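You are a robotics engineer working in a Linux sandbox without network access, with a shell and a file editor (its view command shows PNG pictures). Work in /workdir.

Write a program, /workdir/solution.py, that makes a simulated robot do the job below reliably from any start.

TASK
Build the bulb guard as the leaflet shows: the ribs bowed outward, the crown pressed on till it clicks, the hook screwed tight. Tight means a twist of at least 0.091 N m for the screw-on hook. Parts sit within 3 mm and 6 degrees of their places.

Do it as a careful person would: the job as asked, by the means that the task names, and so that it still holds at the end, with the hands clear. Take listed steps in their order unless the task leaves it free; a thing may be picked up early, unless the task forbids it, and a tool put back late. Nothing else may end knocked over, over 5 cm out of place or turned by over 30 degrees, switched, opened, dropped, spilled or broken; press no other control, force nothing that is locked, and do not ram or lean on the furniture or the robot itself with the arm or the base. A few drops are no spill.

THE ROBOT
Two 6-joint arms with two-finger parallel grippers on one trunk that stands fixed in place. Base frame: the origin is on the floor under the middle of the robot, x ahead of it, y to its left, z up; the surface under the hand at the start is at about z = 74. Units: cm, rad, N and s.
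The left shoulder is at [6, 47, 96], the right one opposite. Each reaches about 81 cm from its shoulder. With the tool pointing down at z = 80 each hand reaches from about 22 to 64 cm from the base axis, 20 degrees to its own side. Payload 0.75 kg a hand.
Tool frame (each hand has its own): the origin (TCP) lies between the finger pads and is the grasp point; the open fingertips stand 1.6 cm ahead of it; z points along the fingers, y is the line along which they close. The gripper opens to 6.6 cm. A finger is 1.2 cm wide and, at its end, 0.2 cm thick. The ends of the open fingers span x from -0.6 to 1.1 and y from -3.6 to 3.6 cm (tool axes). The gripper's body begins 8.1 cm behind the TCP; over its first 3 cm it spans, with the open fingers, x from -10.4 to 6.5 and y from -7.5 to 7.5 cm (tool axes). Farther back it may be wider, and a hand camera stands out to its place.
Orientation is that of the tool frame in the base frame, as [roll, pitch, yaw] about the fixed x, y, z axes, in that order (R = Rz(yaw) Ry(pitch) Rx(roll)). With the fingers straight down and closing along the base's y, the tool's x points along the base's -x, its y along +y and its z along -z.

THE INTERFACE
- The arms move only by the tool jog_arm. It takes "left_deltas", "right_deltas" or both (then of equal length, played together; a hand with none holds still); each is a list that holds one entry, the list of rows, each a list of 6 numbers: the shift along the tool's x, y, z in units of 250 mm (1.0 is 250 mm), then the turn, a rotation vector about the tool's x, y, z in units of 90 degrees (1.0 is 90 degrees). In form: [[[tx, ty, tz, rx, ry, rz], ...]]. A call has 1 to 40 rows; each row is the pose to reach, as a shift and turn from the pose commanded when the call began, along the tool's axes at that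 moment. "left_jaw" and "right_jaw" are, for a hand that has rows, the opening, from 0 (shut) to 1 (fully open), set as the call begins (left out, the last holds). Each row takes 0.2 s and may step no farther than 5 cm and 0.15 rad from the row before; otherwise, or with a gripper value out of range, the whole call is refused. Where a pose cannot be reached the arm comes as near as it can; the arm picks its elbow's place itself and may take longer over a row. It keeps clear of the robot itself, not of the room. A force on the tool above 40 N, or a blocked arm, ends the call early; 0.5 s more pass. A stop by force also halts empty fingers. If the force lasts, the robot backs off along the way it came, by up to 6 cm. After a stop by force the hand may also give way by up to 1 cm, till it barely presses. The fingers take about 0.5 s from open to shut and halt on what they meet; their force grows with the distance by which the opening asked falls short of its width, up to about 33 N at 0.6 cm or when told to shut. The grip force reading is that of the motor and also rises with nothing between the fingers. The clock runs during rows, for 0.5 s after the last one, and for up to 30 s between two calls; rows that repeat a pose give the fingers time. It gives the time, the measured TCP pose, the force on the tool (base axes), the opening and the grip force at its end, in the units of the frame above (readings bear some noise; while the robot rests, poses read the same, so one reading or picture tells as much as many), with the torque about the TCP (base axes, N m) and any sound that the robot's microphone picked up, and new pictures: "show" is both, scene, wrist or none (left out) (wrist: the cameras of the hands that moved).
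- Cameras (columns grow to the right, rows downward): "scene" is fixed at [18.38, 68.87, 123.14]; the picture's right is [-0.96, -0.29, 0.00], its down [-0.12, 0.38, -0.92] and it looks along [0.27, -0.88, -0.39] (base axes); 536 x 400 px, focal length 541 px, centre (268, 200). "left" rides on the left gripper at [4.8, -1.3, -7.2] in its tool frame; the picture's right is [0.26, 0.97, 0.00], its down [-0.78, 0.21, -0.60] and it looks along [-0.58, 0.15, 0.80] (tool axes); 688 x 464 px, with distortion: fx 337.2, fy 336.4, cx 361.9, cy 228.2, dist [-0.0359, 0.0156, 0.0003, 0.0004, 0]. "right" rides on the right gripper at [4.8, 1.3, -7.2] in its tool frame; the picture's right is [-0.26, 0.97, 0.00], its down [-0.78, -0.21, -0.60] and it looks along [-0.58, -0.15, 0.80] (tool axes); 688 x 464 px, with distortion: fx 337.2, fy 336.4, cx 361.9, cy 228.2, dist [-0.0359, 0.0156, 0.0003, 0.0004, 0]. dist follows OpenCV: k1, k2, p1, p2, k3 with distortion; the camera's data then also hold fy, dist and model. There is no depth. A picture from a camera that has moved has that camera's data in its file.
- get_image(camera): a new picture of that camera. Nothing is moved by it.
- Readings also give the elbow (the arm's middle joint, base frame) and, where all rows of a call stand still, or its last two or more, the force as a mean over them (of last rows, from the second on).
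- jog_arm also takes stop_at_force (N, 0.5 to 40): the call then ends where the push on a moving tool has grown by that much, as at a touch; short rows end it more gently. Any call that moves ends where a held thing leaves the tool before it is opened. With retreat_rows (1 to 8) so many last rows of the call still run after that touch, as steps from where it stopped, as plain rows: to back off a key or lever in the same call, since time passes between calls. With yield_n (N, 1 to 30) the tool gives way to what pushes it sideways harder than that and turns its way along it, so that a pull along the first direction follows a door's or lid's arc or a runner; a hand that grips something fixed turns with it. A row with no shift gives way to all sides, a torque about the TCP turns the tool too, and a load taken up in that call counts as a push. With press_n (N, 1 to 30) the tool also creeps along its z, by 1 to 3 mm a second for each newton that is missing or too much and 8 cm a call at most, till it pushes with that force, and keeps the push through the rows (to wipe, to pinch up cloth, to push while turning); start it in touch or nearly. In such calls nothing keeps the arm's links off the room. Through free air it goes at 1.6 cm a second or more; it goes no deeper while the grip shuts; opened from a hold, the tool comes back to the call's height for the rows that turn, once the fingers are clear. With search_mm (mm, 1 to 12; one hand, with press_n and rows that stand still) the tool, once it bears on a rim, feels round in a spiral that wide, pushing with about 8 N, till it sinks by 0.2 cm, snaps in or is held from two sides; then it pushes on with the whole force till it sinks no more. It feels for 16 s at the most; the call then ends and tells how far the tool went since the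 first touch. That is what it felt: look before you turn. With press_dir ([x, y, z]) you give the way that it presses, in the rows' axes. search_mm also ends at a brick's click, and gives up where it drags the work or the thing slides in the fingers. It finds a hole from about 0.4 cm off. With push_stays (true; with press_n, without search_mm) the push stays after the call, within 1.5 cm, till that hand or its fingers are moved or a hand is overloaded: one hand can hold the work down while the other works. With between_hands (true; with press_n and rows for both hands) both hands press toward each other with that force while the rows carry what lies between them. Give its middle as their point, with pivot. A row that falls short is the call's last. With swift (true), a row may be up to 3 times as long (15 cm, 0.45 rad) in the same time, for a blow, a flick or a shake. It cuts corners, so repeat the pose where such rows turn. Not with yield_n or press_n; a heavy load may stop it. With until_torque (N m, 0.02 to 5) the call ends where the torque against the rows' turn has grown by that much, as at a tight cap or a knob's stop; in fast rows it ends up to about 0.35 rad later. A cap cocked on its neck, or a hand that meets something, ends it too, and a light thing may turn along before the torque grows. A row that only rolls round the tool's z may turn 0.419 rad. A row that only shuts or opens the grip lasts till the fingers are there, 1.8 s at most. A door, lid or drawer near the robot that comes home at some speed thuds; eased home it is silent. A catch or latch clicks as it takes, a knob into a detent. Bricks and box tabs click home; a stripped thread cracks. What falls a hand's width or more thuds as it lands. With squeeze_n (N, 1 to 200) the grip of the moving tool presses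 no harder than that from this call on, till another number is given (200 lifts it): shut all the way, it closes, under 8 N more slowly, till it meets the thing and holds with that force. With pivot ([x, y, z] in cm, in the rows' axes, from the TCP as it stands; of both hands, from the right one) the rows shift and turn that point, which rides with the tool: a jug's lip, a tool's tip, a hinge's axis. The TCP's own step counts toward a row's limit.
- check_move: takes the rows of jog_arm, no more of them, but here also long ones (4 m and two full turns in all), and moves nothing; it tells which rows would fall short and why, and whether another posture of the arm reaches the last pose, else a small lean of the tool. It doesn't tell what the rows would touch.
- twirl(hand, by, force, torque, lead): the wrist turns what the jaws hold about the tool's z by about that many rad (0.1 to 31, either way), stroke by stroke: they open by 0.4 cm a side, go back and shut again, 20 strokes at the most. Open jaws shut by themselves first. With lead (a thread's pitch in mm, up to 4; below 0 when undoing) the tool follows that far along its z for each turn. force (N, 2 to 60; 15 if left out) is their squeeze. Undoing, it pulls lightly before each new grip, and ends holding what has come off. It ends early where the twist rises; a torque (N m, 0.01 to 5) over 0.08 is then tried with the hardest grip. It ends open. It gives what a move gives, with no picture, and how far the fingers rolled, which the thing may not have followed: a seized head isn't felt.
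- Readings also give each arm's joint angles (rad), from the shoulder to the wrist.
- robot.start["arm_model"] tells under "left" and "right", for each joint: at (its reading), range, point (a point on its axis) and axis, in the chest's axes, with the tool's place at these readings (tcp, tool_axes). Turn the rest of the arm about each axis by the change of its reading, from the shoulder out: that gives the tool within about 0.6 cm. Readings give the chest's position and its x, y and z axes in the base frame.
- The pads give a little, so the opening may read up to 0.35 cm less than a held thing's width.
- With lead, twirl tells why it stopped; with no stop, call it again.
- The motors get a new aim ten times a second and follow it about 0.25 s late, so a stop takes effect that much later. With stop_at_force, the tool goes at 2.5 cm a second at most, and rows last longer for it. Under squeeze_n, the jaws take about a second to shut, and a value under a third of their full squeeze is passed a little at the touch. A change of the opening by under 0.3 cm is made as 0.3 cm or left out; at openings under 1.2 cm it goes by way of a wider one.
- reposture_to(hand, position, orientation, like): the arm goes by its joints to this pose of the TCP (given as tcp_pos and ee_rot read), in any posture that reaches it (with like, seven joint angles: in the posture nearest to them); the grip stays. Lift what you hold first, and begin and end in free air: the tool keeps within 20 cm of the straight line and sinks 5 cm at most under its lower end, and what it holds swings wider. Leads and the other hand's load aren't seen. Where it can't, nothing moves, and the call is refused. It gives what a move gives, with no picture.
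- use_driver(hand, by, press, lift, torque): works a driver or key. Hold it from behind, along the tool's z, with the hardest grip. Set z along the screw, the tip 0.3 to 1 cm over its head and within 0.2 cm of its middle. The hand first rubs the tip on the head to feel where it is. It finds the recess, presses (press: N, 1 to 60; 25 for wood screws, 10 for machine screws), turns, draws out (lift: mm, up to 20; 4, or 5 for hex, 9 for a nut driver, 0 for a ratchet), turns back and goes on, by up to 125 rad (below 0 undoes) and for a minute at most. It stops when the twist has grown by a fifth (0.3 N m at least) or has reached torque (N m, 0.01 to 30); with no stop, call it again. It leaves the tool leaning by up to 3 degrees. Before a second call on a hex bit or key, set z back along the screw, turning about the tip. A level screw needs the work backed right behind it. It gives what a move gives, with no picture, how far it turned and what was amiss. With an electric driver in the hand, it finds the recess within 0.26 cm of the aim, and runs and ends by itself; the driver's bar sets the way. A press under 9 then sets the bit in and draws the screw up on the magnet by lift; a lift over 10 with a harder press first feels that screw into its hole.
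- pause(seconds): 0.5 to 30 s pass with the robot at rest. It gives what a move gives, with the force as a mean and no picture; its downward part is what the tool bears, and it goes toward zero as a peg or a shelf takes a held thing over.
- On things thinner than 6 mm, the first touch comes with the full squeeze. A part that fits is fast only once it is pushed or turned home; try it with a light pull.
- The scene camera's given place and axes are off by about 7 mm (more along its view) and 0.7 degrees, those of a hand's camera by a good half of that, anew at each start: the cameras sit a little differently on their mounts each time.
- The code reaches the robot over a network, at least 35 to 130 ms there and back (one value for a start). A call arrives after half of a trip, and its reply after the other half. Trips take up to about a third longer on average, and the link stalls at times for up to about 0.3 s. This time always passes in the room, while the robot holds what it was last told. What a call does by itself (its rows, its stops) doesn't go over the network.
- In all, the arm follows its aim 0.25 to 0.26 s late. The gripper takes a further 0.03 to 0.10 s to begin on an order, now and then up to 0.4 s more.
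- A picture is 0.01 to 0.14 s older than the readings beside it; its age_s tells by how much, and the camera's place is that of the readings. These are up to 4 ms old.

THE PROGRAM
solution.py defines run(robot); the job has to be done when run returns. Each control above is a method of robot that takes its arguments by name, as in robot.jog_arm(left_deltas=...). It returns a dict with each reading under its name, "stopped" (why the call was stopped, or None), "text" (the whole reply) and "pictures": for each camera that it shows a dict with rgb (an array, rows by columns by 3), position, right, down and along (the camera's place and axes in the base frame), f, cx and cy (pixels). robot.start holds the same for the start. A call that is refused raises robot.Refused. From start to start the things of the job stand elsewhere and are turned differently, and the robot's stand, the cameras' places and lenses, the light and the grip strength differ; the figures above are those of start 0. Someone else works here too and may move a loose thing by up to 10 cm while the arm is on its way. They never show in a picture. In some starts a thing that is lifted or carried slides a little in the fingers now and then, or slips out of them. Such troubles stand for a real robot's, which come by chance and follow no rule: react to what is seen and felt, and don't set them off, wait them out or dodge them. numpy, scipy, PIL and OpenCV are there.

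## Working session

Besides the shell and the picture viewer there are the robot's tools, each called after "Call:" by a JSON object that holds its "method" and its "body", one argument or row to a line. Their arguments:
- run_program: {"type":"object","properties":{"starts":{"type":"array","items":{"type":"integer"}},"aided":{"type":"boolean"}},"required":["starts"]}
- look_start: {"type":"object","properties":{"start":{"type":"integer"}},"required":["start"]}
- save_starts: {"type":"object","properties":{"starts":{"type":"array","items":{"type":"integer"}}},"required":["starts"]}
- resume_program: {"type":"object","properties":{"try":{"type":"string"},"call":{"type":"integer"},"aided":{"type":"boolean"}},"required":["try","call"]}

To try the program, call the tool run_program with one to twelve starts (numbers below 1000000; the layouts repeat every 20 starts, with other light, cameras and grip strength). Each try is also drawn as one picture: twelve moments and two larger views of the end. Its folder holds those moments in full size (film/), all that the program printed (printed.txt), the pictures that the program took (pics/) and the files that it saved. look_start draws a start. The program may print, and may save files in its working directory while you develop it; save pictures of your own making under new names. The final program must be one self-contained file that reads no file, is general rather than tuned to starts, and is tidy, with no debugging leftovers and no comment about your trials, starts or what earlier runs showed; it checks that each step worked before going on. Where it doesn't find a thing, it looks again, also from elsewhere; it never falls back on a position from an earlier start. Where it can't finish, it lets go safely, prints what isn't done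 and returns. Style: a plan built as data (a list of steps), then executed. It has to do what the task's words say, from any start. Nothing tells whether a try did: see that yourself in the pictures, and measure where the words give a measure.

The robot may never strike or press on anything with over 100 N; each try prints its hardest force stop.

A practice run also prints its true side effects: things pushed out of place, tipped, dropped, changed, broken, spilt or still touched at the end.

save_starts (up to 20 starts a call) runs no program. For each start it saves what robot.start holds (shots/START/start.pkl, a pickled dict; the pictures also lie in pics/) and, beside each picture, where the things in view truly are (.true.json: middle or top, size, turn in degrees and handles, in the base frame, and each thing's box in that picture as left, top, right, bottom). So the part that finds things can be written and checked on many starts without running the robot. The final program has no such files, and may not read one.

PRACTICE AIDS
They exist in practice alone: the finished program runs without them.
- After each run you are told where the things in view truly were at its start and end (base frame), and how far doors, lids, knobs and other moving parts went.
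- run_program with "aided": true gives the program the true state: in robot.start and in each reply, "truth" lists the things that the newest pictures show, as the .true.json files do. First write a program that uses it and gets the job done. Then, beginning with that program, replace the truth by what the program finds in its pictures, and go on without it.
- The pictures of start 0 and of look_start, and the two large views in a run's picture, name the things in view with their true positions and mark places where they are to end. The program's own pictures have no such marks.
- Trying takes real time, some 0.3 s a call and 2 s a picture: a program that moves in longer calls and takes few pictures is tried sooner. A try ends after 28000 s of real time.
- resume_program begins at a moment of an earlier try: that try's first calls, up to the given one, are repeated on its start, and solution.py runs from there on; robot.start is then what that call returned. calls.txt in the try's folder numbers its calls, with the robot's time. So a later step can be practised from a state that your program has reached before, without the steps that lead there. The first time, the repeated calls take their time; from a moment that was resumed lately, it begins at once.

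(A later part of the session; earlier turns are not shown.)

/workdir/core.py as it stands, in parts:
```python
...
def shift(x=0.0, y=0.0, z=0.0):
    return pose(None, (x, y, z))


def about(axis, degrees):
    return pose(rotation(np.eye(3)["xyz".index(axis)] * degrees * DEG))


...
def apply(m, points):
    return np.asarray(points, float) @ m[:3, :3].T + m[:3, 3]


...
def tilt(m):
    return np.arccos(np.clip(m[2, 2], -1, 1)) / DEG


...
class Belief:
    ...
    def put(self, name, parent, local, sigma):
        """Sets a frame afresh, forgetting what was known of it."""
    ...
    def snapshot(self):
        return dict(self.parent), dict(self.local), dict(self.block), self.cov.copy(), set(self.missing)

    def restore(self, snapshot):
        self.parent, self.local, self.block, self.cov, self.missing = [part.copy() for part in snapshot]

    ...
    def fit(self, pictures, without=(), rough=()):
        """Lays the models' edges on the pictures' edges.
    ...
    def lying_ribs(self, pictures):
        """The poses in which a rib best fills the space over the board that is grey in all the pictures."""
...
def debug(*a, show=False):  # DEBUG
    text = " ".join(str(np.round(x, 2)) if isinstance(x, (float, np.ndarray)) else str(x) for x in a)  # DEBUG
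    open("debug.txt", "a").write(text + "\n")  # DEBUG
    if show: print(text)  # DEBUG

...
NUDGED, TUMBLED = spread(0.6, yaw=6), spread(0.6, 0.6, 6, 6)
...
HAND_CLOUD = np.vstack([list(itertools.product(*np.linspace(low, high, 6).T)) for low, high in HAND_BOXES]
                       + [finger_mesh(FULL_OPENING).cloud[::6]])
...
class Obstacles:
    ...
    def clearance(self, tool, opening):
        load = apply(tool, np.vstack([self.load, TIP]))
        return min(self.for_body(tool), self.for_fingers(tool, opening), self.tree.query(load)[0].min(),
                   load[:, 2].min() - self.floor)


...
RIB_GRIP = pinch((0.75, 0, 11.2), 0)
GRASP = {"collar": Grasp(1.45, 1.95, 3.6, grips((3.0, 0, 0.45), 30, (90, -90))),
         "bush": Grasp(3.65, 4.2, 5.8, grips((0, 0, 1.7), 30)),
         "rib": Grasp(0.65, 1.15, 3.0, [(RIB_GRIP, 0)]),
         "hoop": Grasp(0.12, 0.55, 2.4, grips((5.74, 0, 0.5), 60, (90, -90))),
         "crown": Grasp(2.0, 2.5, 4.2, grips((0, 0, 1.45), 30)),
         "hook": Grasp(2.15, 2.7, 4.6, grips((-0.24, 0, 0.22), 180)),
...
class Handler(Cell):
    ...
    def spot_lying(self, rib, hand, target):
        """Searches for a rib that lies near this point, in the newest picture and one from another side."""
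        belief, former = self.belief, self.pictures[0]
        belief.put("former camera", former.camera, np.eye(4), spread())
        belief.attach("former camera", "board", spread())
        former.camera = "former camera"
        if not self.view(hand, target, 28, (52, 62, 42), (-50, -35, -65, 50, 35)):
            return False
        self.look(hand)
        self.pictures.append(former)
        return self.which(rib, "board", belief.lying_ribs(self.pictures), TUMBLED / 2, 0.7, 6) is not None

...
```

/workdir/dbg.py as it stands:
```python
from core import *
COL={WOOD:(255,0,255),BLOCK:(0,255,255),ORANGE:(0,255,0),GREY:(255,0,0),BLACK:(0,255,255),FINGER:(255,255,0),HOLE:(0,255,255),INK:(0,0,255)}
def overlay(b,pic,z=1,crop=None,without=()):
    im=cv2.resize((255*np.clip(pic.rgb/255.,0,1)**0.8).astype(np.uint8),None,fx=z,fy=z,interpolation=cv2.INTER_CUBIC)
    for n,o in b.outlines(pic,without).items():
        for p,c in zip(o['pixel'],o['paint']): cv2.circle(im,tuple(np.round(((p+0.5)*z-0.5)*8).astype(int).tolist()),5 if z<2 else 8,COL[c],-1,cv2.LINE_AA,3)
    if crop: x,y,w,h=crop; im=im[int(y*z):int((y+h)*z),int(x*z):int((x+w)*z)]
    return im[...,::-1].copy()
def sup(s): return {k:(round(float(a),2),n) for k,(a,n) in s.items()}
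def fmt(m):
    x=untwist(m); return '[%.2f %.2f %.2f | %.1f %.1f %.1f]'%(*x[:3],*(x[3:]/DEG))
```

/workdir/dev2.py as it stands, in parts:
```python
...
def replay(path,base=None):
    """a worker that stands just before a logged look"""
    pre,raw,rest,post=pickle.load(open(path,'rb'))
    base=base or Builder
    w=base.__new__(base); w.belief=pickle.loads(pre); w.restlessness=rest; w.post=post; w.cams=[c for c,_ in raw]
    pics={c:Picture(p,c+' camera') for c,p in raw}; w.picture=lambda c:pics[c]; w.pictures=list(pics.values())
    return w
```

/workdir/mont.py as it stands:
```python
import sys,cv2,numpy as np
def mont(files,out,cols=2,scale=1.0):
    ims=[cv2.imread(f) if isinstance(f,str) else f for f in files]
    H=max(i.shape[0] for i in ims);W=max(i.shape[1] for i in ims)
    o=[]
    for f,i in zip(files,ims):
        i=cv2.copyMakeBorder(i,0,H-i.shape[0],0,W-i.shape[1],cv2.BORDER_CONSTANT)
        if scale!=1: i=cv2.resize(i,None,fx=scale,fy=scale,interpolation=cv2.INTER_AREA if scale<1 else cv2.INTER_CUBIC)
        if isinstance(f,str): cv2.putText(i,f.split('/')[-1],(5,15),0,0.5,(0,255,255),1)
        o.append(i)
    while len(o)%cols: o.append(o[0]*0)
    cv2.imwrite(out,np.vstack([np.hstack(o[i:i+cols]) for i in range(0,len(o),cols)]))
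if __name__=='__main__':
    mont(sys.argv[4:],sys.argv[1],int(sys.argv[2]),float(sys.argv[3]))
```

Call:
{"method": "run_program", "body": {
  "starts": [2,3,5],
  "aided": true
}}

```text
start 2: the program ran to its end; ended at 1509 s after 878 calls; force stops 0; side effects: guard rib4 is still touched; picture: runs/058_start2/film.png
truly, at the start (base frame, cm): guard collar middle [43.1, -0.6, 76.9], turned -92.0 degrees; holder bush middle [36.0, 12.6, 77.3], turned -92.0 degrees; curved guard rib middle [39.4, 20.0, 82.9], turned -2.0 degrees; curved guard rib middle [39.6, 26.2, 82.9], turned -2.0 degrees; curved guard rib middle [39.8, 32.4, 82.9], turned -2.0 degrees; curved guard rib middle [37.2, -21.0, 82.9], turned -2.0 degrees; curved guard rib middle [37.0, -27.2, 82.9], turned -2.0 degrees; curved guard rib middle [36.9, -33.4, 82.9], turned -2.0 degrees; guard hoop middle [51.1, 18.1, 76.8], turned -92.0 degrees; guard crown middle [51.1, -17.9, 77.7], turned -92.0 degrees; screw-on hook middle [35.7, -13.0, 78.9], turned -92.0 degrees; bulb guard jig board middle [43.1, -0.6, 75.6], turned -92.0 degrees; bulb guard leaflet middle [73.3, 5.2, 87.3], turned -93.0 degrees
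truly, at the end (base frame, cm): guard collar middle [32.5, 1.2, 76.9], turned -33.0 degrees; holder bush middle [36.0, 12.6, 77.3], turned -92.0 degrees; curved guard rib middle [36.4, -1.4, 83.1], turned -33.0 degrees; curved guard rib middle [36.6, 3.3, 83.1], turned 27.0 degrees; curved guard rib middle [32.2, -3.4, 83.1], turned -93.0 degrees; curved guard rib middle [33.3, 5.4, 96.5], turned -60.0 degrees; curved guard rib middle [37.0, -27.2, 82.9], turned -2.0 degrees; curved guard rib middle [36.9, -33.4, 82.9], turned -2.0 degrees; guard hoop middle [51.1, 18.1, 76.8], turned -92.0 degrees; guard crown middle [51.1, -17.9, 77.7], turned -92.0 degrees; screw-on hook middle [35.7, -13.0, 78.9], turned -92.0 degrees; bulb guard jig board middle [43.1, -0.6, 75.6], turned -92.0 degrees; bulb guard leaflet middle [73.3, 5.2, 87.3], turned -93.0 degrees
stand rib 2 in a slot, bowed outward: dropped
trace rib 2 left True 0.98 [ 0.3  -0.05 -1.21  0.51 -2.36  1.  ] call 167
trace rib 2 left True 0.95 [ 0.03  0.19  0.02  0.76 -0.14 -0.03] call 189
trace rib 2 left True 1.0 [-0.04  0.28 -0.04  1.13  0.26 -0.34] call 197
trace rib 2 left True 1.0 [-0.03  0.13 -0.02  0.49  0.17  0.03] call 230
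trace rib 2 left True 1.0 [ 0.04  0.15 -0.04  0.57 -0.05 -0.12] call 250
trace rib 2 left True 0.98 [ 0.07  0.16  0.01  0.65 -0.23  0.04] call 257
trace rib 2 left True 0.97 [-0.21 -0.17  0.   -0.8   1.05 -0.4 ] call 278
trace rib 2 left True 0.98 [-0.05  0.16  0.01  0.72  0.17  0.1 ] call 335
trace rib 2 left True 0.96 [-0.   -0.26 -0.01 -1.19  0.14 -0.06] call 339
stand rib 2 in a slot, bowed outward: the rib 2 did not go into its slot
stand rib 2 in a slot, bowed outward: the rib 2 did not go into its slot
trace rib 2 left True 0.96 [ 0.16  0.2  -0.04  0.78 -0.57 -0.81] call 637
trace rib 2 left True 0.97 [-0.04 -0.19 -0.11 -0.76  0.46  0.6 ] call 663
M4@676 
DROP rib 3 from [-10.35   4.17   2.36] call 696
stand rib 3 in a slot, bowed outward: dropped
trace rib 3 left False 0.7 [0. 0. 0. 0. 0. 0.] call 705
found rib 3 board [-12.45   9.02   0.17] 66.63 view 0
M5@793 
DROP rib 4 from [ -4.88 -20.11   5.75] call 808
  true [  1.62 -21.99   0.57] 91.0 90 [76.1, 77.1]
stand rib 4 in a slot, bowed outward: dropped
found rib 4 board [  9.81 -22.81   0.64] 90.6 view 0
stand rib 4 in a slot, bowed outward: the right hand has no free way to [ 26. -28. 103.]
   call 861 jog_arm None {'right hand out of reach, approached as far as the arm can': "row 4 (row 4: the arm would meet the robot's body; short by 0.7 cm and 0.0 rad)"}
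stand rib 4 in a slot, bowed outward: the right arm fell short of its way
   call 866 jog_arm None {'right hand out of reach, approached as far as the arm can': "row 4 (row 4: the arm would meet the robot's body; short by 0.7 cm and 0.0 rad)"}
stand rib 4 in a slot, bowed outward: the right arm fell short of its way
   call 871 jog_arm None {'right hand out of reach, approached as far as the arm can': "row 2 (row 2: the arm would meet the robot's body; short by 0.5 cm and 0.0 rad)"}
stand rib 4 in a slot, bowed outward: the right arm fell short of its way
   call 876 jog_arm None {'right hand out of reach, approached as far as the arm can': "row 2 (row 2: the arm would meet the robot's body; short by 0.5 cm and 0.0 rad)"}
stand rib 4 in a slot, bowed outward: the right arm fell short of its way
M6@878 FAILED

start 3: the program ran to its end; ended at 4125 s after 1279 calls; force stops 0; side effects: guard rib5 on the floor; guard rib6 on the floor; picture: runs/058_start3/film.png
truly, at the start (base frame, cm): guard collar middle [44.8, 10.8, 76.9], turned -91.0 degrees; holder bush middle [37.6, 23.9, 77.3], turned -91.0 degrees; curved guard rib middle [40.9, 31.4, 82.9], turned -1.0 degrees; curved guard rib middle [41.1, 37.6, 82.9], turned -1.0 degrees; curved guard rib middle [41.2, 43.8, 82.9], turned -1.0 degrees; curved guard rib middle [39.2, -9.6, 82.9], turned -1.0 degrees; curved guard rib middle [39.0, -15.8, 82.9], turned -1.0 degrees; curved guard rib middle [38.9, -22.0, 82.9], turned -1.0 degrees; guard hoop middle [52.7, 29.6, 76.8], turned -91.0 degrees; guard crown middle [53.0, -6.4, 77.7], turned -91.0 degrees; screw-on hook middle [37.6, -1.6, 78.9], turned -91.0 degrees; bulb guard jig board middle [44.8, 10.8, 75.6], turned -91.0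 degrees; bulb guard leaflet middle [77.2, 1.7, 87.3], turned -79.0 degrees
truly, at the end (base frame, cm): guard collar middle [34.6, -0.5, 76.9], turned -29.0 degrees; holder bush middle [37.6, 23.9, 77.3], turned -91.0 degrees; curved guard rib middle [38.1, -2.3, 83.2], turned -29.0 degrees; curved guard rib middle [38.5, 2.1, 83.1], turned 31.0 degrees; curved guard rib middle [34.6, -5.1, 83.1], turned -89.0 degrees; curved guard rib middle [30.5, -2.7, 83.1], turned -149.0 degrees; curved guard rib middle [24.0, 2.6, 3.9], turned 6.0 degrees; guard hoop middle [52.7, 29.6, 76.8], turned -91.0 degrees; guard crown middle [53.0, -6.4, 77.7], turned -91.0 degrees; screw-on hook middle [36.9, 15.6, 78.9], turned 119.0 degrees; bulb guard jig board middle [44.9, 10.8, 75.6], turned -91.0 degrees
ll 122
trace rib 1 right True 0.94 [ 0.18 -0.29 -0.59 -1.33 -1.3   0.14] call 171
stand rib 1 in a slot, bowed outward: the rib 1 is not where it was let go
found rib 1 collar [ 1.65  2.53 -0.22] 4.0 view 0
M3@187 
DROP rib 2 from [-8.05 -9.56  2.18] call 211
  true [ -7.3  -13.38   7.34] -30.0 179 [76.3, 90.2]
stand rib 2 in a slot, bowed outward: dropped
trace rib 2 left True 0.74 [-0.03 -0.33 -0.71 -1.6   0.91 -1.43] call 220
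stand rib 2 in a slot, bowed outward: the collar is not where it was
found collar board [-7.53 -7.35  0.  ] 0.0 view 0
trace rib 2 left True 0.89 [ 0.    0.2  -0.19  1.31  0.59  0.89] call 273
M4@278 
DROP rib 3 from [-7.29 -4.53  3.27] call 299
  true [-3.86 -9.7   7.34] -30.0 179 [76.3, 90.1]
  true [-5.97  2.66  1.74] -110.0 103 [74.5, 80.7]
stand rib 3 in a slot, bowed outward: dropped
found rib 3 board [-7.95 -3.16  4.47] 103.38 view 0
M5@380 
DROP rib 4 from [-9.39 -8.97  2.52] call 404
  true [-3.66 -9.49  7.33] -29.0 179 [76.2, 90.1]
stand rib 4 in a slot, bowed outward: dropped
trace rib 4 right False 0.7 [0. 0. 0. 0. 0. 0.] call 413
stand rib 4 in a slot, bowed outward: the rib 4 is nowhere to be seen
found rib 4 collar [ 1.48 -2.56  0.19] 3.29 view 0
M6@494 
DROP rib 5 from [-19.35 -17.07   7.22] call 514
   call 515 jog_arm None {'heard': 'thud, thud, thud, thud'}
  true [ -6.73 -13.45   7.32] -29.0 179 [76.3, 90.1]
  true [ -0.98 -16.75 -75.38] -99.0 90 [0.0, 1.0]
stand rib 5 in a slot, bowed outward: dropped
stand rib 5 in a slot, bowed outward: the rib 5 is nowhere to be seen
stand rib 5 in a slot, bowed outward: the rib 5 is nowhere to be seen
stand rib 5 in a slot, bowed outward: the rib 5 is nowhere to be seen
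stand rib 5 in a slot, bowed outward: the rib 5 is nowhere to be seen
stand rib 5 in a slot, bowed outward: the rib 5 is nowhere to be seen
M7@883 trace rib 6 right True 0.77 [-0.09 -0.2  -0.83 -1.12  0.09 -0.74] call 905

DROP rib 6 from [-12.66 -10.07   2.22] call 906
   call 907 jog_arm None {'heard': 'thud'}
  true [ -6.75 -13.42   7.32] -29.0 179 [76.3, 90.1]
  true [-20.93  -8.75 -71.98] 6.0 70 [0.0, 7.8]
stand rib 6 in a slot, bowed outward: dropped
stand rib 6 in a slot, bowed outward: the rib 6 is nowhere to be seen
stand rib 6 in a slot, bowed outward: the rib 6 is nowhere to be seen
stand rib 6 in a slot, bowed outward: the rib 6 is nowhere to be seen
stand rib 6 in a slot, bowed outward: the rib 6 is nowhere to be seen
stand rib 6 in a slot, bowed outward: the rib 6 is nowhere to be seen
M8@1279

start 5: the program ran to its end; ended at 4852 s after 1764 calls; force stops 0; side effects: guard rib1 on the floor; guard rib4 on the floor; guard rib5 on the floor; picture: runs/058_start5/film.png
truly, at the start (base frame, cm): guard collar middle [41.9, 15.1, 76.9], turned -90.0 degrees; holder bush middle [34.3, 28.1, 77.3], turned -90.0 degrees; curved guard rib middle [37.5, 35.6, 82.9], turned 0.0 degrees; curved guard rib middle [37.4, 41.8, 82.9], turned 0.0 degrees; curved guard rib middle [37.4, 48.0, 82.9], turned 0.0 degrees; curved guard rib middle [36.7, -5.4, 82.9], turned 0.0 degrees; curved guard rib middle [36.7, -11.6, 82.9], turned 0.0 degrees; curved guard rib middle [36.7, -17.8, 82.9], turned 0.0 degrees; guard hoop middle [49.3, 34.1, 76.8], turned -90.0 degrees; guard crown middle [50.5, -1.9, 77.7], turned -90.0 degrees; screw-on hook middle [34.9, 2.5, 78.9], turned -90.0 degrees; bulb guard jig board middle [41.9, 15.1, 75.6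], turned -90.0 degrees; bulb guard leaflet middle [70.0, 9.6, 87.3], turned -91.0 degrees
truly, at the end (base frame, cm): guard collar middle [30.9, 4.9, 76.9], turned -73.0 degrees; holder bush middle [34.3, 28.1, 77.3], turned -90.0 degrees; curved guard rib middle [32.2, 0.4, 83.1], turned -73.0 degrees; curved guard rib middle [27.7, 1.4, 83.1], turned -133.0 degrees; curved guard rib middle [35.4, 3.8, 83.1], turned -13.0 degrees; guard hoop middle [49.3, 34.1, 76.8], turned -90.0 degrees; guard crown middle [50.5, -1.8, 77.7], turned -90.0 degrees; screw-on hook middle [31.8, 16.7, 78.9], turned 121.0 degrees; bulb guard jig board middle [41.9, 15.1, 75.6], turned -90.0 degrees; bulb guard leaflet middle [70.0, 9.6, 87.3], turned -91.0 degrees
]
found rib 3 board [-12.21  -6.32   0.29] 67.37 view 0
M5@669 
DROP rib 4 from [-12.35 -15.42   2.35] call 690
stand rib 4 in a slot, bowed outward: dropped
trace rib 4 right False 0.7 [0. 0. 0. 0. 0. 0.] call 699
   call 702 jog_arm None {'heard': 'thud, thud'}
stand rib 4 in a slot, bowed outward: the rib 4 is nowhere to be seen
stand rib 4 in a slot, bowed outward: the rib 4 is nowhere to be seen
stand rib 4 in a slot, bowed outward: the rib 4 is nowhere to be seen
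stand rib 4 in a slot, bowed outward: the rib 4 is nowhere to be seen
stand rib 4 in a slot, bowed outward: the rib 4 is nowhere to be seen
M6@1060 
DROP rib 5 from [ -7.05 -26.8    1.98] call 1074
stand rib 5 in a slot, bowed outward: dropped
trace rib 5 right True 0.98 [ 0.22  0.18 -1.23 -0.37 -2.3  -1.29] call 1083
trace rib 5 right True 1.0 [ 0.21  0.12 -0.02  0.56 -0.84  0.1 ] call 1108
trace rib 5 right True 0.98 [ 0.19  0.12 -0.01  0.54 -0.77 -0.14] call 1119
trace rib 5 right True 0.98 [ 0.31  0.18  0.01  0.76 -1.33  0.34] call 1123
trace rib 5 right True 0.94 [ 0.26  0.12 -0.04  0.52 -1.03 -1.06] call 1195
trace rib 5 right True 1.0 [ 0.09  0.13 -0.07  0.58 -0.27  0.3 ] call 1220
stand rib 5 in a slot, bowed outward: the rib 5 did not go into its slot
trace rib 5 right True 0.87 [ 1.9  -0.04  0.28 -0.32 -7.41 -0.47] call 1278
trace rib 5 right True 0.79 [ 1.52 -0.19  0.01 -0.67 -7.24  0.82] call 1285
trace rib 5 right True 0.93 [ 0.47 -0.08  0.15 -0.25 -1.82  1.24] call 1292
trace rib 5 right True 0.89 [ 0.47 -0.1   0.09 -0.33 -1.98 -0.07] call 1299
trace rib 5 right True 0.93 [ 0.61 -0.1  -0.   -0.39 -2.6  -0.43] call 1306
trace rib 5 right True 0.96 [ 0.55 -0.11  0.   -0.45 -2.34  0.13] call 1320
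   call 1423 jog_arm None {'heard': 'thud'}
stand rib 5 in a slot, bowed outward: the rib 5 is not where it was let go
stand rib 5 in a slot, bowed outward: the rib 5 is nowhere to be seen
stand rib 5 in a slot, bowed outward: the rib 5 is nowhere to be seen
stand rib 5 in a slot, bowed outward: the rib 5 is nowhere to be seen
M7@1645 
DROP rib 6 from [ -7.03 -32.98   2.16] call 1658
stand rib 6 in a slot, bowed outward: dropped
trace rib 6 right True 0.95 [ 0.02  0.01 -1.03 -1.18 -0.04 -1.03] call 1665
trace rib 6 right True 0.92 [-1.12 -0.18 -0.05 -0.66  5.14  0.35] call 1677
trace rib 6 right True 0.99 [-1.57 -0.42  0.07 -1.61  6.99  0.9 ] call 1682
stand rib 6 in a slot, bowed outward: the rib 6 is not where it was let go
found rib 6 board [ -9.19 -10.57   4.42] 103.15 view 0
M8@1764
```

```bash
cd /workdir && for s in 2 3 5; do echo == $s; grep -v "^trace" runs/058_start$s/printed.txt | cut -c1-200 | head -34; done
```

```text
== 2
M0@18 M1@47 
DROP rib 1 from [-7.52  9.49  7.44] call 66
  true [-0.19 11.53  0.58] 106.0 90 [76.1, 77.1]
stand rib 1 in a slot, bowed outward: dropped
found rib 1 board [-5.79  7.8   0.51] 90.08 view 0
M3@144 
DROP rib 2 from [-6.2  26.81  1.65] call 158
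stand rib 2 in a slot, bowed outward: dropped
stand rib 2 in a slot, bowed outward: the rib 2 did not go into its slot
stand rib 2 in a slot, bowed outward: the rib 2 did not go into its slot
M4@676 
DROP rib 3 from [-10.35   4.17   2.36] call 696
stand rib 3 in a slot, bowed outward: dropped
found rib 3 board [-12.45   9.02   0.17] 66.63 view 0
M5@793 
DROP rib 4 from [ -4.88 -20.11   5.75] call 808
  true [  1.62 -21.99   0.57] 91.0 90 [76.1, 77.1]
stand rib 4 in a slot, bowed outward: dropped
found rib 4 board [  9.81 -22.81   0.64] 90.6 view 0
stand rib 4 in a slot, bowed outward: the right hand has no free way to [ 26. -28. 103.]
   call 861 jog_arm None {'right hand out of reach, approached as far as the arm can': "row 4 (row 4: the arm would meet the robot's body; short by 0.7 cm and 0.0 rad)"}
stand rib 4 in a slot, bowed outward: the right arm fell short of its way
   call 866 jog_arm None {'right hand out of reach, approached as far as the arm can': "row 4 (row 4: the arm would meet the robot's body; short by 0.7 cm and 0.0 rad)"}
stand rib 4 in a slot, bowed outward: the right arm fell short of its way
   call 871 jog_arm None {'right hand out of reach, approached as far as the arm can': "row 2 (row 2: the arm would meet the robot's body; short by 0.5 cm and 0.0 rad)"}
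stand rib 4 in a slot, bowed outward: the right arm fell short of its way
   call 876 jog_arm None {'right hand out of reach, approached as far as the arm can': "row 2 (row 2: the arm would meet the robot's body; short by 0.5 cm and 0.0 rad)"}
stand rib 4 in a slot, bowed outward: the right arm fell short of its way
M6@878 FAILED
== 3
M0@18 M1@70 
DROP rib 1 from [-10.15  19.96   3.7 ] call 85
  true [-2.58 20.19  1.85] -87.0 91 [76.0, 79.4]
stand rib 1 in a slot, bowed outward: dropped
found rib 1 board [ 4.65 21.48  1.91] 84.15 view 0
stand rib 1 in a slot, bowed outward: the rib 1 is not where it was let go
found rib 1 collar [ 1.65  2.53 -0.22] 4.0 view 0
M3@187 
DROP rib 2 from [-8.05 -9.56  2.18] call 211
  true [ -7.3  -13.38   7.34] -30.0 179 [76.3, 90.2]
stand rib 2 in a slot, bowed outward: dropped
stand rib 2 in a slot, bowed outward: the collar is not where it was
found collar board [-7.53 -7.35  0.  ] 0.0 view 0
M4@278 
DROP rib 3 from [-7.29 -4.53  3.27] call 299
  true [-3.86 -9.7   7.34] -30.0 179 [76.3, 90.1]
  true [-5.97  2.66  1.74] -110.0 103 [74.5, 80.7]
stand rib 3 in a slot, bowed outward: dropped
found rib 3 board [-7.95 -3.16  4.47] 103.38 view 0
M5@380 
DROP rib 4 from [-9.39 -8.97  2.52] call 404
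  true [-3.66 -9.49  7.33] -29.0 179 [76.2, 90.1]
stand rib 4 in a slot, bowed outward: dropped
stand rib 4 in a slot, bowed outward: the rib 4 is nowhere to be seen
found rib 4 collar [ 1.48 -2.56  0.19] 3.29 view 0
M6@494 
DROP rib 5 from [-19.35 -17.07   7.22] call 514
   call 515 jog_arm None {'heard': 'thud, thud, thud, thud'}
  true [ -6.73 -13.45   7.32] -29.0 179 [76.3, 90.1]
  true [ -0.98 -16.75 -75.38] -99.0 90 [0.0, 1.0]
stand rib 5 in a slot, bowed outward: dropped
stand rib 5 in a slot, bowed outward: the rib 5 is nowhere to be seen
stand rib 5 in a slot, bowed outward: the rib 5 is nowhere to be seen
stand rib 5 in a slot, bowed outward: the rib 5 is nowhere to be seen
== 5
M0@18 M1@75 
DROP rib 1 from [-9.94 19.88  3.85] call 90
  true [-2.4  20.42  1.82] -84.0 89 [77.2, 78.6]
stand rib 1 in a slot, bowed outward: dropped
found rib 1 board [-9.64 21.56  1.68] 89.09 view 0
stand rib 1 in a slot, bowed outward: the right hand has no free way to [ 26.  -5. 106.]
   call 133 jog_arm None {'heard': 'thud'}
stand rib 1 in a slot, bowed outward: the rib 1 is nowhere to be seen
stand rib 1 in a slot, bowed outward: the rib 1 is nowhere to be seen
stand rib 1 in a slot, bowed outward: the rib 1 is nowhere to be seen
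stand rib 1 in a slot, bowed outward: the rib 1 is nowhere to be seen
M3@419 
DROP rib 2 from [ -5.93 -11.12   3.42] call 438
  true [ 0.49 -7.46  1.74] 46.0 67 [73.6, 82.0]
stand rib 2 in a slot, bowed outward: dropped
found rib 2 board [ -4.33 -11.95   0.15] 65.73 view 0
M4@526 
DROP rib 3 from [ -7.17 -12.51   1.63] call 554
  true [ 0.27 -8.85  1.74] 4.0 67 [73.6, 82.0]
stand rib 3 in a slot, bowed outward: dropped
found rib 3 board [-6.65 -8.9   0.22] 66.64 view 0
stand rib 3 in a slot, bowed outward: the right hand has no free way to [ 28.  -6. 107.]
stand rib 3 in a slot, bowed outward: the left hand has no free way to [41.  2. 88.]
found rib 3 board [-12.21  -6.32   0.29] 67.37 view 0
M5@669 
DROP rib 4 from [-12.35 -15.42   2.35] call 690
stand rib 4 in a slot, bowed outward: dropped
   call 702 jog_arm None {'heard': 'thud, thud'}
stand rib 4 in a slot, bowed outward: the rib 4 is nowhere to be seen
stand rib 4 in a slot, bowed outward: the rib 4 is nowhere to be seen
stand rib 4 in a slot, bowed outward: the rib 4 is nowhere to be seen
stand rib 4 in a slot, bowed outward: the rib 4 is nowhere to be seen
stand rib 4 in a slot, bowed outward: the rib 4 is nowhere to be seen
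M6@1060 
```

View /workdir/runs/058_start2/film.png

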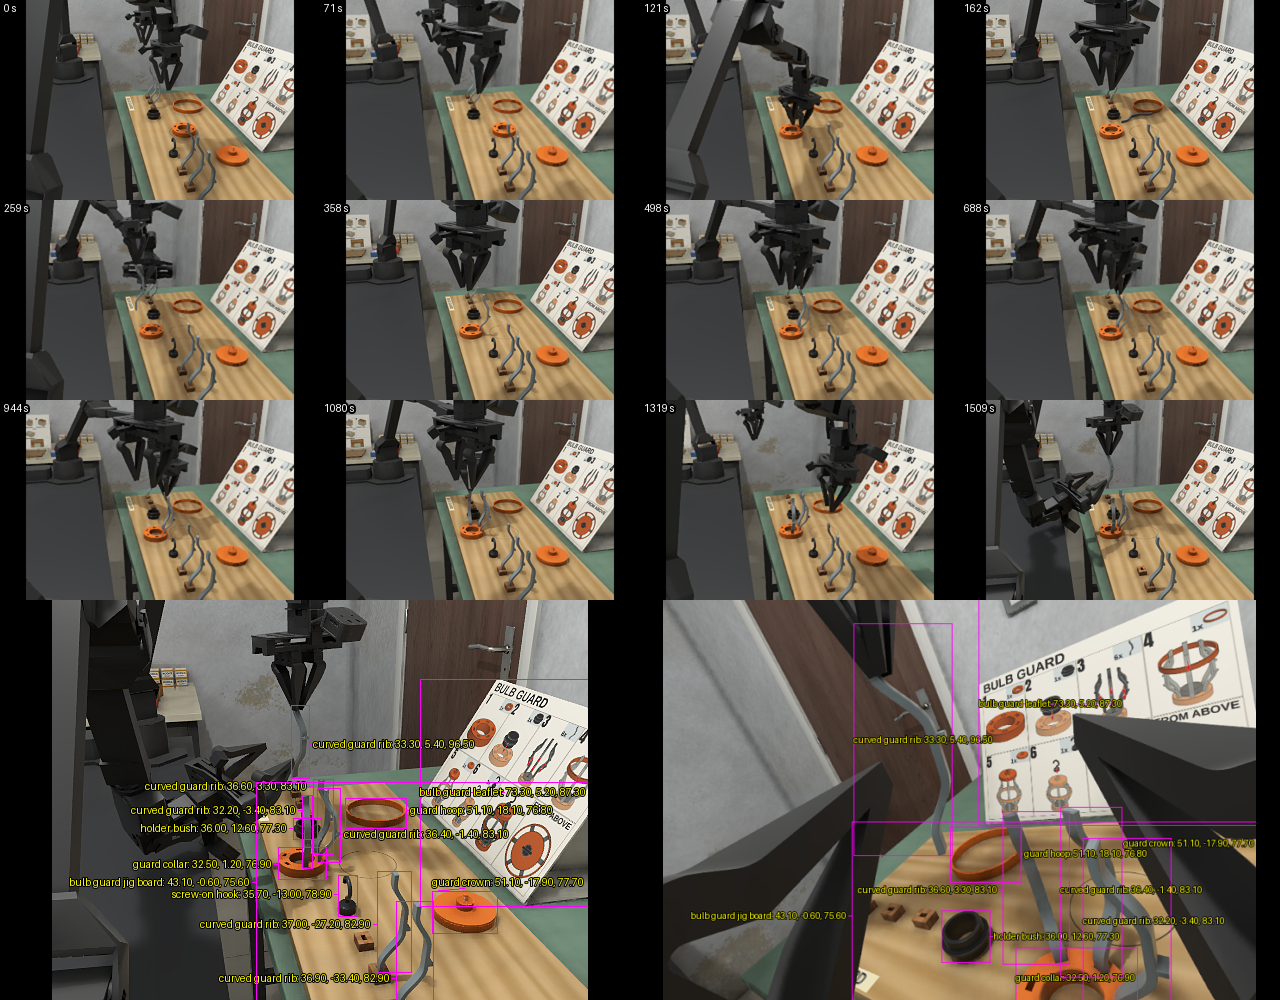

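```bash
cd /workdir && grep -E "sink rib 2|coaxed" runs/058_start2/debug.txt | cut -c1-190 | sed -n '1,24p'; ls runs/058_start2/o02[0-3]*
```

```text
sink rib 2 left 0 aim [-0.01  0.09] landed [ 0.02 -0.25  0.58] seen [ 0.04 -0.04  0.54] tilt [0.74 0.24 0.28] mouth 0 call 189
sink rib 2 left 1 aim [0. 0.] landed [ 0.07 -0.33  0.59] seen [ 0.06 -0.18  0.59] tilt [-0.99 -0.12  0.68] mouth 0 call 193
sink rib 2 left 2 aim [0. 0.] landed [ 0.01 -0.23  0.61] seen [ 0.01 -0.02  0.53] tilt [ 0.39  0.1  -0.75] mouth 0 call 197
sink rib 2 left 3 aim [0.01 0.12] landed [ 0.04 -0.05  1.21] seen [0.07 0.03 1.19] tilt [ 0.28 -0.03  0.9 ] mouth 0 call 202
coaxed [0.08 0.06 0.55] moved [-0.15  0.36]
sink rib 2 left 4 aim [0. 0.] landed [ 0.05 -0.2   0.6 ] seen [0.1  0.04 0.57] tilt [-0.5  -0.16  0.17] mouth 0 call 209
sink rib 2 left 5 aim [0. 0.] landed [ 0.04 -0.37  0.6 ] seen [ 0.11 -0.07  0.56] tilt [-0.78 -0.21  0.7 ] mouth 0 call 213
sink rib 2 left 6 aim [-0.04  0.12] landed [ 0.02 -0.04  1.21] seen [ 0.1  -0.01  1.15] tilt [-0.25  0.16  0.93] mouth 0 call 219
coaxed [ 0.12 -0.01  0.57] moved [-0.03  0.2 ]
sink rib 2 left 7 aim [0. 0.] landed [ 0.11 -0.3   0.59] seen [ 0.12 -0.09  0.58] tilt [-0.62 -0.13  0.26] mouth 0 call 226
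sink rib 2 left 8 aim [0. 0.] landed [ 0.07 -0.27  0.62] seen [ 0.1  -0.04  0.54] tilt [-0.24  0.1   0.61] mouth 0 call 230
sink rib 2 left 8 aim [0.04 0.11] landed [ 0.17 -0.36  1.95] seen [ 0.21 -0.19  1.86] tilt [-0.23 -0.69 -0.25] mouth 0 call 250
sink rib 2 left 9 aim [-0.11  0.16] landed [-0.03 -0.48  1.89] seen [ 0.03 -0.21  1.84] tilt [-0.16 -1.1  -0.24] mouth 0 call 257
sink rib 2 left 10 aim [-0.04  0.09] landed [-0.   -0.41  1.81] seen [ 0.07 -0.36  1.85] tilt [-0.36 -0.92 -0.19] mouth 0 call 264
sink rib 2 left 11 aim [-0.05  0.22] landed [ 0.02 -0.33  1.84] seen [ 0.07 -0.22  1.82] tilt [-0.17 -0.72 -0.46] mouth 0 call 271
sink rib 2 left 12 aim [-0.13  0.13] landed [ 0.13 -0.25  1.76] seen [-0.05 -0.47  1.76] tilt [-1.57  0.33 -0.95] mouth 0 call 278
sink rib 2 left 13 aim [0.01 0.15] landed [ 0.13 -0.4   1.72] seen [ 0.19 -0.33  1.75] tilt [-0.33 -0.54 -0.25] mouth 0 call 284
sink rib 2 left 14 aim [-0.11  0.23] landed [-0.06 -0.15  1.75] seen [ 0.04 -0.37  1.71] tilt [-0.22 -0.68 -1.93] mouth 0 call 291
sink rib 2 left 15 aim [-0.08  0.09] landed [-0.01 -0.19  1.7 ] seen [ 0.08 -0.28  1.71] tilt [-0.23 -0.56 -1.05] mouth 0 call 298
sink rib 2 left 16 aim [0.06 0.14] landed [0.03 0.07 0.39] seen [ 0.11 -0.05  0.33] tilt [ 1.36 -0.05 -0.48] mouth 0 call 320
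sink rib 2 left 17 aim [0. 0.] landed [ 0.03 -0.17  0.37] seen [ 0.1  -0.04  0.35] tilt [-0.35  0.    0.33] mouth 0 call 324
sink rib 2 left 18 aim [0. 0.] landed [ 0.11 -0.04  0.38] seen [ 0.12 -0.03  0.35] tilt [-0.17 -0.12  0.38] mouth 0 call 328
sink rib 2 left 19 aim [-0.01  0.18] landed [0.01 0.11 0.38] seen [0.07 0.01 0.34] tilt [ 1.59 -0.02 -1.86] mouth 0 call 335
sink rib 2 left 20 aim [0. 0.] landed [ 0.05 -0.13  0.38] seen [ 0.09 -0.03  0.33] tilt [-1.63 -0.06  1.71] mouth 0 call 339
runs/058_start2/o0202_l.jpg
runs/058_start2/o0205_l.jpg
runs/058_start2/o0209_l.jpg
runs/058_start2/o0213_l.jpg
runs/058_start2/o0219_l.jpg
runs/058_start2/o0222_l.jpg
runs/058_start2/o0226_l.jpg
runs/058_start2/o0230_l.jpg
runs/058_start2/o0234_l.jpg
runs/058_start2/o0237_l.jpg
```

```bash
cd /workdir && grep -h "^trace" runs/0{45,46,47,48,49,50,51,52}_start*/printed.txt 2>/dev/null | cut -c1-110 | head -40; grep -h -o "trace [a-z]* [0-9]* *\(left\|right\) .*" runs/0{45,46,47,48,49,50,51,52}_start*/printed.txt | wc -l
```

```text
trace hook True 0.79 [-0.1  -0.04  0.25 -1.25  7.62 20.24]
trace hook True 0.76 [ 0.06 -0.   -0.03 -0.03 -9.86 -0.02]
trace hook True 0.7 [0. 0. 0. 0. 0. 0.]
trace hook True 0.7 [0. 0. 0. 0. 0. 0.]
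trace hook True 0.7 [0. 0. 0. 0. 0. 0.]
trace hook True 0.78 [-0.07  0.02  0.06 -0.55 -2.05  8.31]
trace hook True 0.7 [0. 0. 0. 0. 0. 0.]
trace hook True 1.0 [  0.08  -0.01  -0.73   1.14  -7.57 -19.98]
trace hook True 0.7 [0. 0. 0. 0. 0. 0.]
trace hook True 0.7 [0. 0. 0. 0. 0. 0.]
trace hook True 0.7 [0. 0. 0. 0. 0. 0.]
trace hook True 0.7 [0. 0. 0. 0. 0. 0.]
trace hook True 0.7 [0. 0. 0. 0. 0. 0.]
trace hook True 0.7 [0. 0. 0. 0. 0. 0.]
trace hook True 0.7 [0. 0. 0. 0. 0. 0.]
trace hook True 0.7 [0. 0. 0. 0. 0. 0.]
trace hook True 0.7 [0. 0. 0. 0. 0. 0.]
trace hook True 0.7 [0. 0. 0. 0. 0. 0.]
trace hook True 0.7 [0. 0. 0. 0. 0. 0.]
trace hook True 0.7 [0. 0. 0. 0. 0. 0.]
trace hook True 0.7 [0. 0. 0. 0. 0. 0.]
trace hook True 0.7 [0. 0. 0. 0. 0. 0.]
trace hook True 0.7 [0. 0. 0. 0. 0. 0.]
trace hook True 0.7 [0. 0. 0. 0. 0. 0.]
trace hook True 0.7 [0. 0. 0. 0. 0. 0.]
trace crown right True 0.98 [-0.39 -0.2   0.33 -5.39 10.42 -1.07] call 545
trace hook right True 0.9 [ 0.03 -0.04  0.05  0.26  1.21 16.55] call 646
trace rib 1 left False 0.7 [0. 0. 0. 0. 0. 0.] call 116
trace rib 1 left False 0.7 [0. 0. 0. 0. 0. 0.] call 168
trace rib 1 left True 0.75 [-0.04  0.03 -1.02  1.14  0.64 -6.09] call 174
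trace rib 1 right True 0.78 [ 0.14 -1.57 -0.21 -6.91  0.01  8.73] call 183
trace rib 2 left False 0.7 [0. 0. 0. 0. 0. 0.] call 269
trace rib 2 left True 0.87 [-0.16  0.65  0.04 -0.34  1.   -2.43] call 316
trace rib 2 left True 0.73 [-0.7   0.01 -0.13 -0.2   1.2  -1.04] call 322
trace rib 2 left True 0.92 [-1.27 -1.11  0.69  0.3   8.49  4.08] call 325
trace rib 2 right True 0.78 [-0.14 -0.09 -0.11 -0.53  0.82 -1.05] call 382
trace hook right True 0.91 [  0.08  -0.02  -0.02   0.02  -1.1  -17.14] call 629
trace hook right True 0.87 [ 0.04  0.01  0.1  -1.07  0.08  0.2 ] call 515
trace hook left True 0.92 [ 0.09 -0.01 -0.02  0.4  -1.24  4.34] call 664
trace rib 4 right True 0.98 [-0.08 -0.19 -0.01 -0.89  0.49 -0.06] call 307
49
```

```bash
cd /workdir && grep -n "insist\|\.doubt(" src/*.py | cut -c1-120; cat > t26.py <<'EOF'
import glob,re,numpy as np
home=[];top=[]
for f in sorted(glob.glob('runs/0[45]*_start*/debug.txt')):
    if not 46<=int(f[5:8])<=56: continue
    for l in open(f):
        m=re.match(r'sink (rib \d) (\w+) (\d+) aim .* seen \[(.*?)\] tilt',l)
        if m:
            z=float(m[4].split()[2]); (home if z<0.7 else top).append((z,f[5:18],m[1],m[3]))
for n,a in (('home',home),('top',top)):
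    z=np.array([x[0] for x in a]); print(n,len(z),np.percentile(z,[0,1,5,25,50,75,95,99,100]).round(2)); print(sorted(a)[:4],sorted(a)[-8:])
EOF
python3 t26.py; grep -h "^trace" runs/0{50,51,52,53,54,55,56}_start*/printed.txt | grep -E "left|right" | cut -c1-100
```

```text
src/c_belief.py:154:    def insist(self, name, other, wanted, sigma):
home 177 [-0.24 -0.15 -0.11 -0.06 -0.02  0.07  0.36  0.53  0.68]
[(-0.24, '047_start3/de', 'rib 1', '0'), (-0.21, '052_start115/', 'rib 6', '4'), (-0.13, '052_start113/', 'rib 1', '3'), (-0.12, '048_start101/', 'rib 5', '0')] [(0.38, '052_start117/', 'rib 1', '0'), (0.38, '052_start117/', 'rib 4', '7'), (0.41, '052_start114/', 'rib 3', '3'), (0.42, '048_start109/', 'rib 2', '15'), (0.42, '052_start114/', 'rib 3', '2'), (0.49, '048_start100/', 'rib 3', '21'), (0.64, '052_start113/', 'rib 1', '2'), (0.68, '052_start121/', 'rib 6', '1')]
top 321 [0.7  0.77 0.99 1.24 1.31 1.38 1.53 1.63 1.74]
[(0.7, '052_start116/', 'rib 6', '2'), (0.72, '048_start103/', 'rib 4', '2'), (0.74, '048_start101/', 'rib 2', '7'), (0.77, '048_start108/', 'rib 1', '3')] [(1.58, '052_start118/', 'rib 3', '1'), (1.6, '046_start50/d', 'rib 6', '1'), (1.6, '048_start102/', 'rib 5', '1'), (1.61, '052_start117/', 'rib 4', '10'), (1.63, '048_start108/', 'rib 6', '0'), (1.64, '052_start115/', 'rib 6', '0'), (1.69, '048_start110/', 'rib 4', '3'), (1.74, '052_start117/', 'rib 4', '0')]
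trace rib 2 left True 0.86 [-0.64  0.17 -0.33  0.75  3.14 -0.63] call 296
trace collar right False 0.7 [0. 0. 0. 0. 0. 0.] call 37
trace hook right True 0.95 [-0.03  0.01  0.1   1.13  1.32 20.42] call 629
trace rib 4 right True 1.0 [-0.36  0.23 -0.01  1.14  1.76  0.33] call 282
trace rib 4 right True 1.0 [ 0.06 -0.19 -0.   -0.89 -0.2   0.01] call 350
trace hook right True 0.89 [-0.04  0.01  0.1   1.05  0.45 21.85] call 613
```

```bash
cd /workdir && grep -E "^(9[0-9]|1[0-3][0-9]) " runs/058_start3/looks.txt | cut -c1-170; ls runs/058_start3/o0{09,10,11,12}*; cat > t27.py <<'EOF'
from dev2 import *
for g,(at,turn,slant,yaw) in zip(GRASP['lying rib'].grips,itertools.product((8.1,1.5),range(0,360,90),(90,75,105,60,120),(0,180))):
    room=Obstacles(apply(g[0],HAND_CLOUD),-99,np.zeros((0,3)))
    print(at,turn,slant,yaw,round(min(room.clearance(shift(z=z)@RIB_GRIP,3) for z in (0,3,6)),1),end=' | ')
    if slant==120 and yaw==180: print()
EOF
python3 t27.py
```

```text
95 ('left',) board:97/317 holders:74/102 rib2:93/41 rib3:95/80 crown:100/34 hoop:81/156 bush:92/78 left:100/204
98 ('left',) board:97/305 holders:65/89 rib2:97/121 rib3:100/52 rib4:96/27 rib5:90/10 rib6:75/4 collar:94/68 crown:97/36 hoop:82/175 bush:78/54 hook:100/38 left:99/192
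102 ('left',) board:100/113 rib1:91/129 hoop:89/165 left:99/177
108 ('left',) board:100/117 rib1:99/109 hoop:83/276 left:98/177
111 ('left',) board:100/98 rib1:81/159 rib3:100/6 hoop:83/391 left:82/175
115 ('left',) board:99/74 rib1:87/135 hoop:86/242 left:100/111
119 ('left',) board:100/73 holders:78/27 rib1:78/113 rib4:98/44 rib5:85/85 rib6:88/86 collar:100/20 left:100/108
122 ('right',) board:100/175 holders:90/29 rib1:77/73 rib4:89/28 rib5:88/51 rib6:90/52 collar:100/12 crown:90/40 right:100/173
128 ('right',) board:96/186 holders:81/21 rib1:84/64 rib4:93/27 rib5:100/44 rib6:94/33 collar:100/6 crown:76/33 right:97/174
131 ('right',) board:92/190 holders:86/29 rib1:78/89 rib4:97/29 rib5:71/31 rib6:96/27 collar:100/11 crown:71/28 right:100/171
138 ('right',) board:100/177 holders:84/25 rib1:82/87 rib4:93/15 rib5:82/11 collar:97/66 crown:100/48 right:93/107
runs/058_start3/o0095_l.jpg
runs/058_start3/o0098_l.jpg
runs/058_start3/o0102_l.jpg
runs/058_start3/o0108_l.jpg
runs/058_start3/o0111_l.jpg
runs/058_start3/o0115_l.jpg
runs/058_start3/o0119_l.jpg
runs/058_start3/o0122_r.jpg
runs/058_start3/o0128_r.jpg
8.1 0 90 0 3.2 | 8.1 0 90 180 2.1 | 8.1 0 75 0 3.1 | 8.1 0 75 180 0.0 | 8.1 0 105 0 3.2 | 8.1 0 105 180 4.0 | 8.1 0 60 0 0.4 | 8.1 0 60 180 0.0 | 8.1 0 120 0 3.3 | 8.1 0 120 180 3.9 | 
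8.1 90 90 0 3.2 | 8.1 90 90 180 2.7 | 8.1 90 75 0 2.1 | 8.1 90 75 180 0.0 | 8.1 90 105 0 3.2 | 8.1 90 105 180 3.5 | 8.1 90 60 0 0.0 | 8.1 90 60 180 0.0 | 8.1 90 120 0 3.2 | 8.1 90 120 180 3.9 | 
8.1 180 90 0 2.9 | 8.1 180 90 180 1.7 | 8.1 180 75 0 2.4 | 8.1 180 75 180 0.0 | 8.1 180 105 0 3.1 | 8.1 180 105 180 3.5 | 8.1 180 60 0 0.0 | 8.1 180 60 180 0.0 | 8.1 180 120 0 3.2 | 8.1 180 120 180 4.1 | 
8.1 270 90 0 2.9 | 8.1 270 90 180 2.7 | 8.1 270 75 0 2.1 | 8.1 270 75 180 0.0 | 8.1 270 105 0 3.3 | 8.1 270 105 180 3.5 | 8.1 270 60 0 0.0 | 8.1 270 60 180 0.0 | 8.1 270 120 0 3.3 | 8.1 270 120 180 4.1 | 
1.5 0 90 0 7.4 | 1.5 0 90 180 7.9 | 1.5 0 75 0 5.0 | 1.5 0 75 180 4.0 | 1.5 0 105 0 9.3 | 1.5 0 105 180 9.4 | 1.5 0 60 0 2.4 | 1.5 0 60 180 0.1 | 1.5 0 120 0 9.3 | 1.5 0 120 180 10.2 | 
1.5 90 90 0 7.0 | 1.5 90 90 180 7.4 | 1.5 90 75 0 4.5 | 1.5 90 75 180 3.4 | 1.5 90 105 0 9.4 | 1.5 90 105 180 9.4 | 1.5 90 60 0 2.0 | 1.5 90 60 180 0.0 | 1.5 90 120 0 9.5 | 1.5 90 120 180 10.3 | 
1.5 180 90 0 8.8 | 1.5 180 90 180 8.1 | 1.5 180 75 0 6.4 | 1.5 180 75 180 5.1 | 1.5 180 105 0 9.3 | 1.5 180 105 180 9.9 | 1.5 180 60 0 3.9 | 1.5 180 60 180 1.9 | 1.5 180 120 0 9.3 | 1.5 180 120 180 10.2 | 
1.5 270 90 0 7.0 | 1.5 270 90 180 7.4 | 1.5 270 75 0 4.5 | 1.5 270 75 180 3.4 | 1.5 270 105 0 9.4 | 1.5 270 105 180 9.4 | 1.5 270 60 0 2.0 | 1.5 270 60 180 0.0 | 1.5 270 120 0 9.6 | 1.5 270 120 180 10.3 | 
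```

```bash
cd /workdir && cat > t28.py <<'EOF'
from dev2 import *
FLIP=shift(z=7.475)@about('x',180)@shift(z=-7.475)
w=replay('runs/058_start3/l0098.pkl'); w.belief=b=w.post
f=replay('runs/058_start3/l0095.pkl').pictures[0]; f.camera='former camera'; w.pictures.append(f)
poses=b.lying_ribs(w.pictures); snap=b.snapshot()
for p in poses:
  for q in (p,p@FLIP):
    b.restore(snap); b.put('rib 1','board',q,TUMBLED/2); seen=b.fit(w.pictures,rough=[(['rib 1'],6)])
    print(fmt(q),'->',b.local['rib 1'][:3,3],round(tilt(b.local['rib 1'])),sup(seen)['rib 1'])
for n in (102,108,111,115,119,122,128):
    w=replay('runs/058_start3/l%04d.pkl'%n); w.belief=b=w.post; snap=b.snapshot(); L=b.local['rib 1']; P=b.parent['rib 1']; o=[]
    for q in (L,L@FLIP):
        b.restore(snap); b.put('rib 1',P,q,TUMBLED/2); seen=b.fit(w.pictures,rough=[(['rib 1'],6)]); o.append(sup(seen)['rib 1'])
    print(n,P,o)
EOF
python3 t28.py; python3 mont.py my/m1.jpg 3 0.4 runs/058_start3/o0{095_l,102_l,111_l,119_l,122_r,131_r}.jpg
```

```text
[4.56 21.20 2.01 | 103.9 -27.9 -115.4] -> [ 4.65 21.48  1.91] 84 (0.89, 110)
[-10.31 21.20 3.57 | -25.1 93.6 -22.6] -> [-10.12  21.04   3.49] 96 (0.69, 117)
[-9.44 21.20 4.32 | -26.6 99.4 -21.6] -> [-9.75 21.04  4.2 ] 100 (0.62, 112)
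[5.18 21.20 1.21 | 97.3 -26.1 -120.2] -> [ 5.05 21.14  1.39] 81 (0.76, 112)
[4.68 20.66 0.39 | 90.9 -27.8 -127.5] -> [ 4.51 20.53  0.68] 74 (0.63, 109)
[-9.50 21.65 5.01 | -24.6 106.4 -23.2] -> [-9.71 21.33  5.12] 107 (0.51, 104)
[-9.55 21.65 4.73 | -24.6 106.4 -23.2] -> [-9.68 21.96  4.6 ] 105 (0.65, 112)
[4.63 20.66 0.11 | 90.9 -27.8 -127.5] -> [ 4.51 20.48  0.52] 73 (0.56, 99)
[-7.96 19.67 1.29 | 116.9 35.8 107.3] -> [-7.86 19.63  1.26] 96 (0.65, 151)
[6.87 20.71 -0.27 | -19.1 -82.9 27.6] -> [ 7.04 20.91 -0.32] 84 (0.41, 98)
[7.22 20.71 -0.28 | -19.1 -82.9 27.6] -> [ 7.4  20.57 -0.36] 86 (0.36, 84)
[-7.61 19.67 1.28 | 116.9 35.8 107.3] -> [-7.36 19.68  1.26] 95 (0.48, 104)
102 board [(0.94, 126), (1.0, 123)]
108 board [(1.0, 112), (0.99, 111)]
111 board [(0.85, 150), (0.92, 139)]
115 left [(0.89, 133), (0.94, 124)]
119 left [(0.92, 129), (0.73, 78)]
122 left [(0.74, 70), (0.98, 66)]
128 left [(0.87, 60), (0.89, 65)]
```

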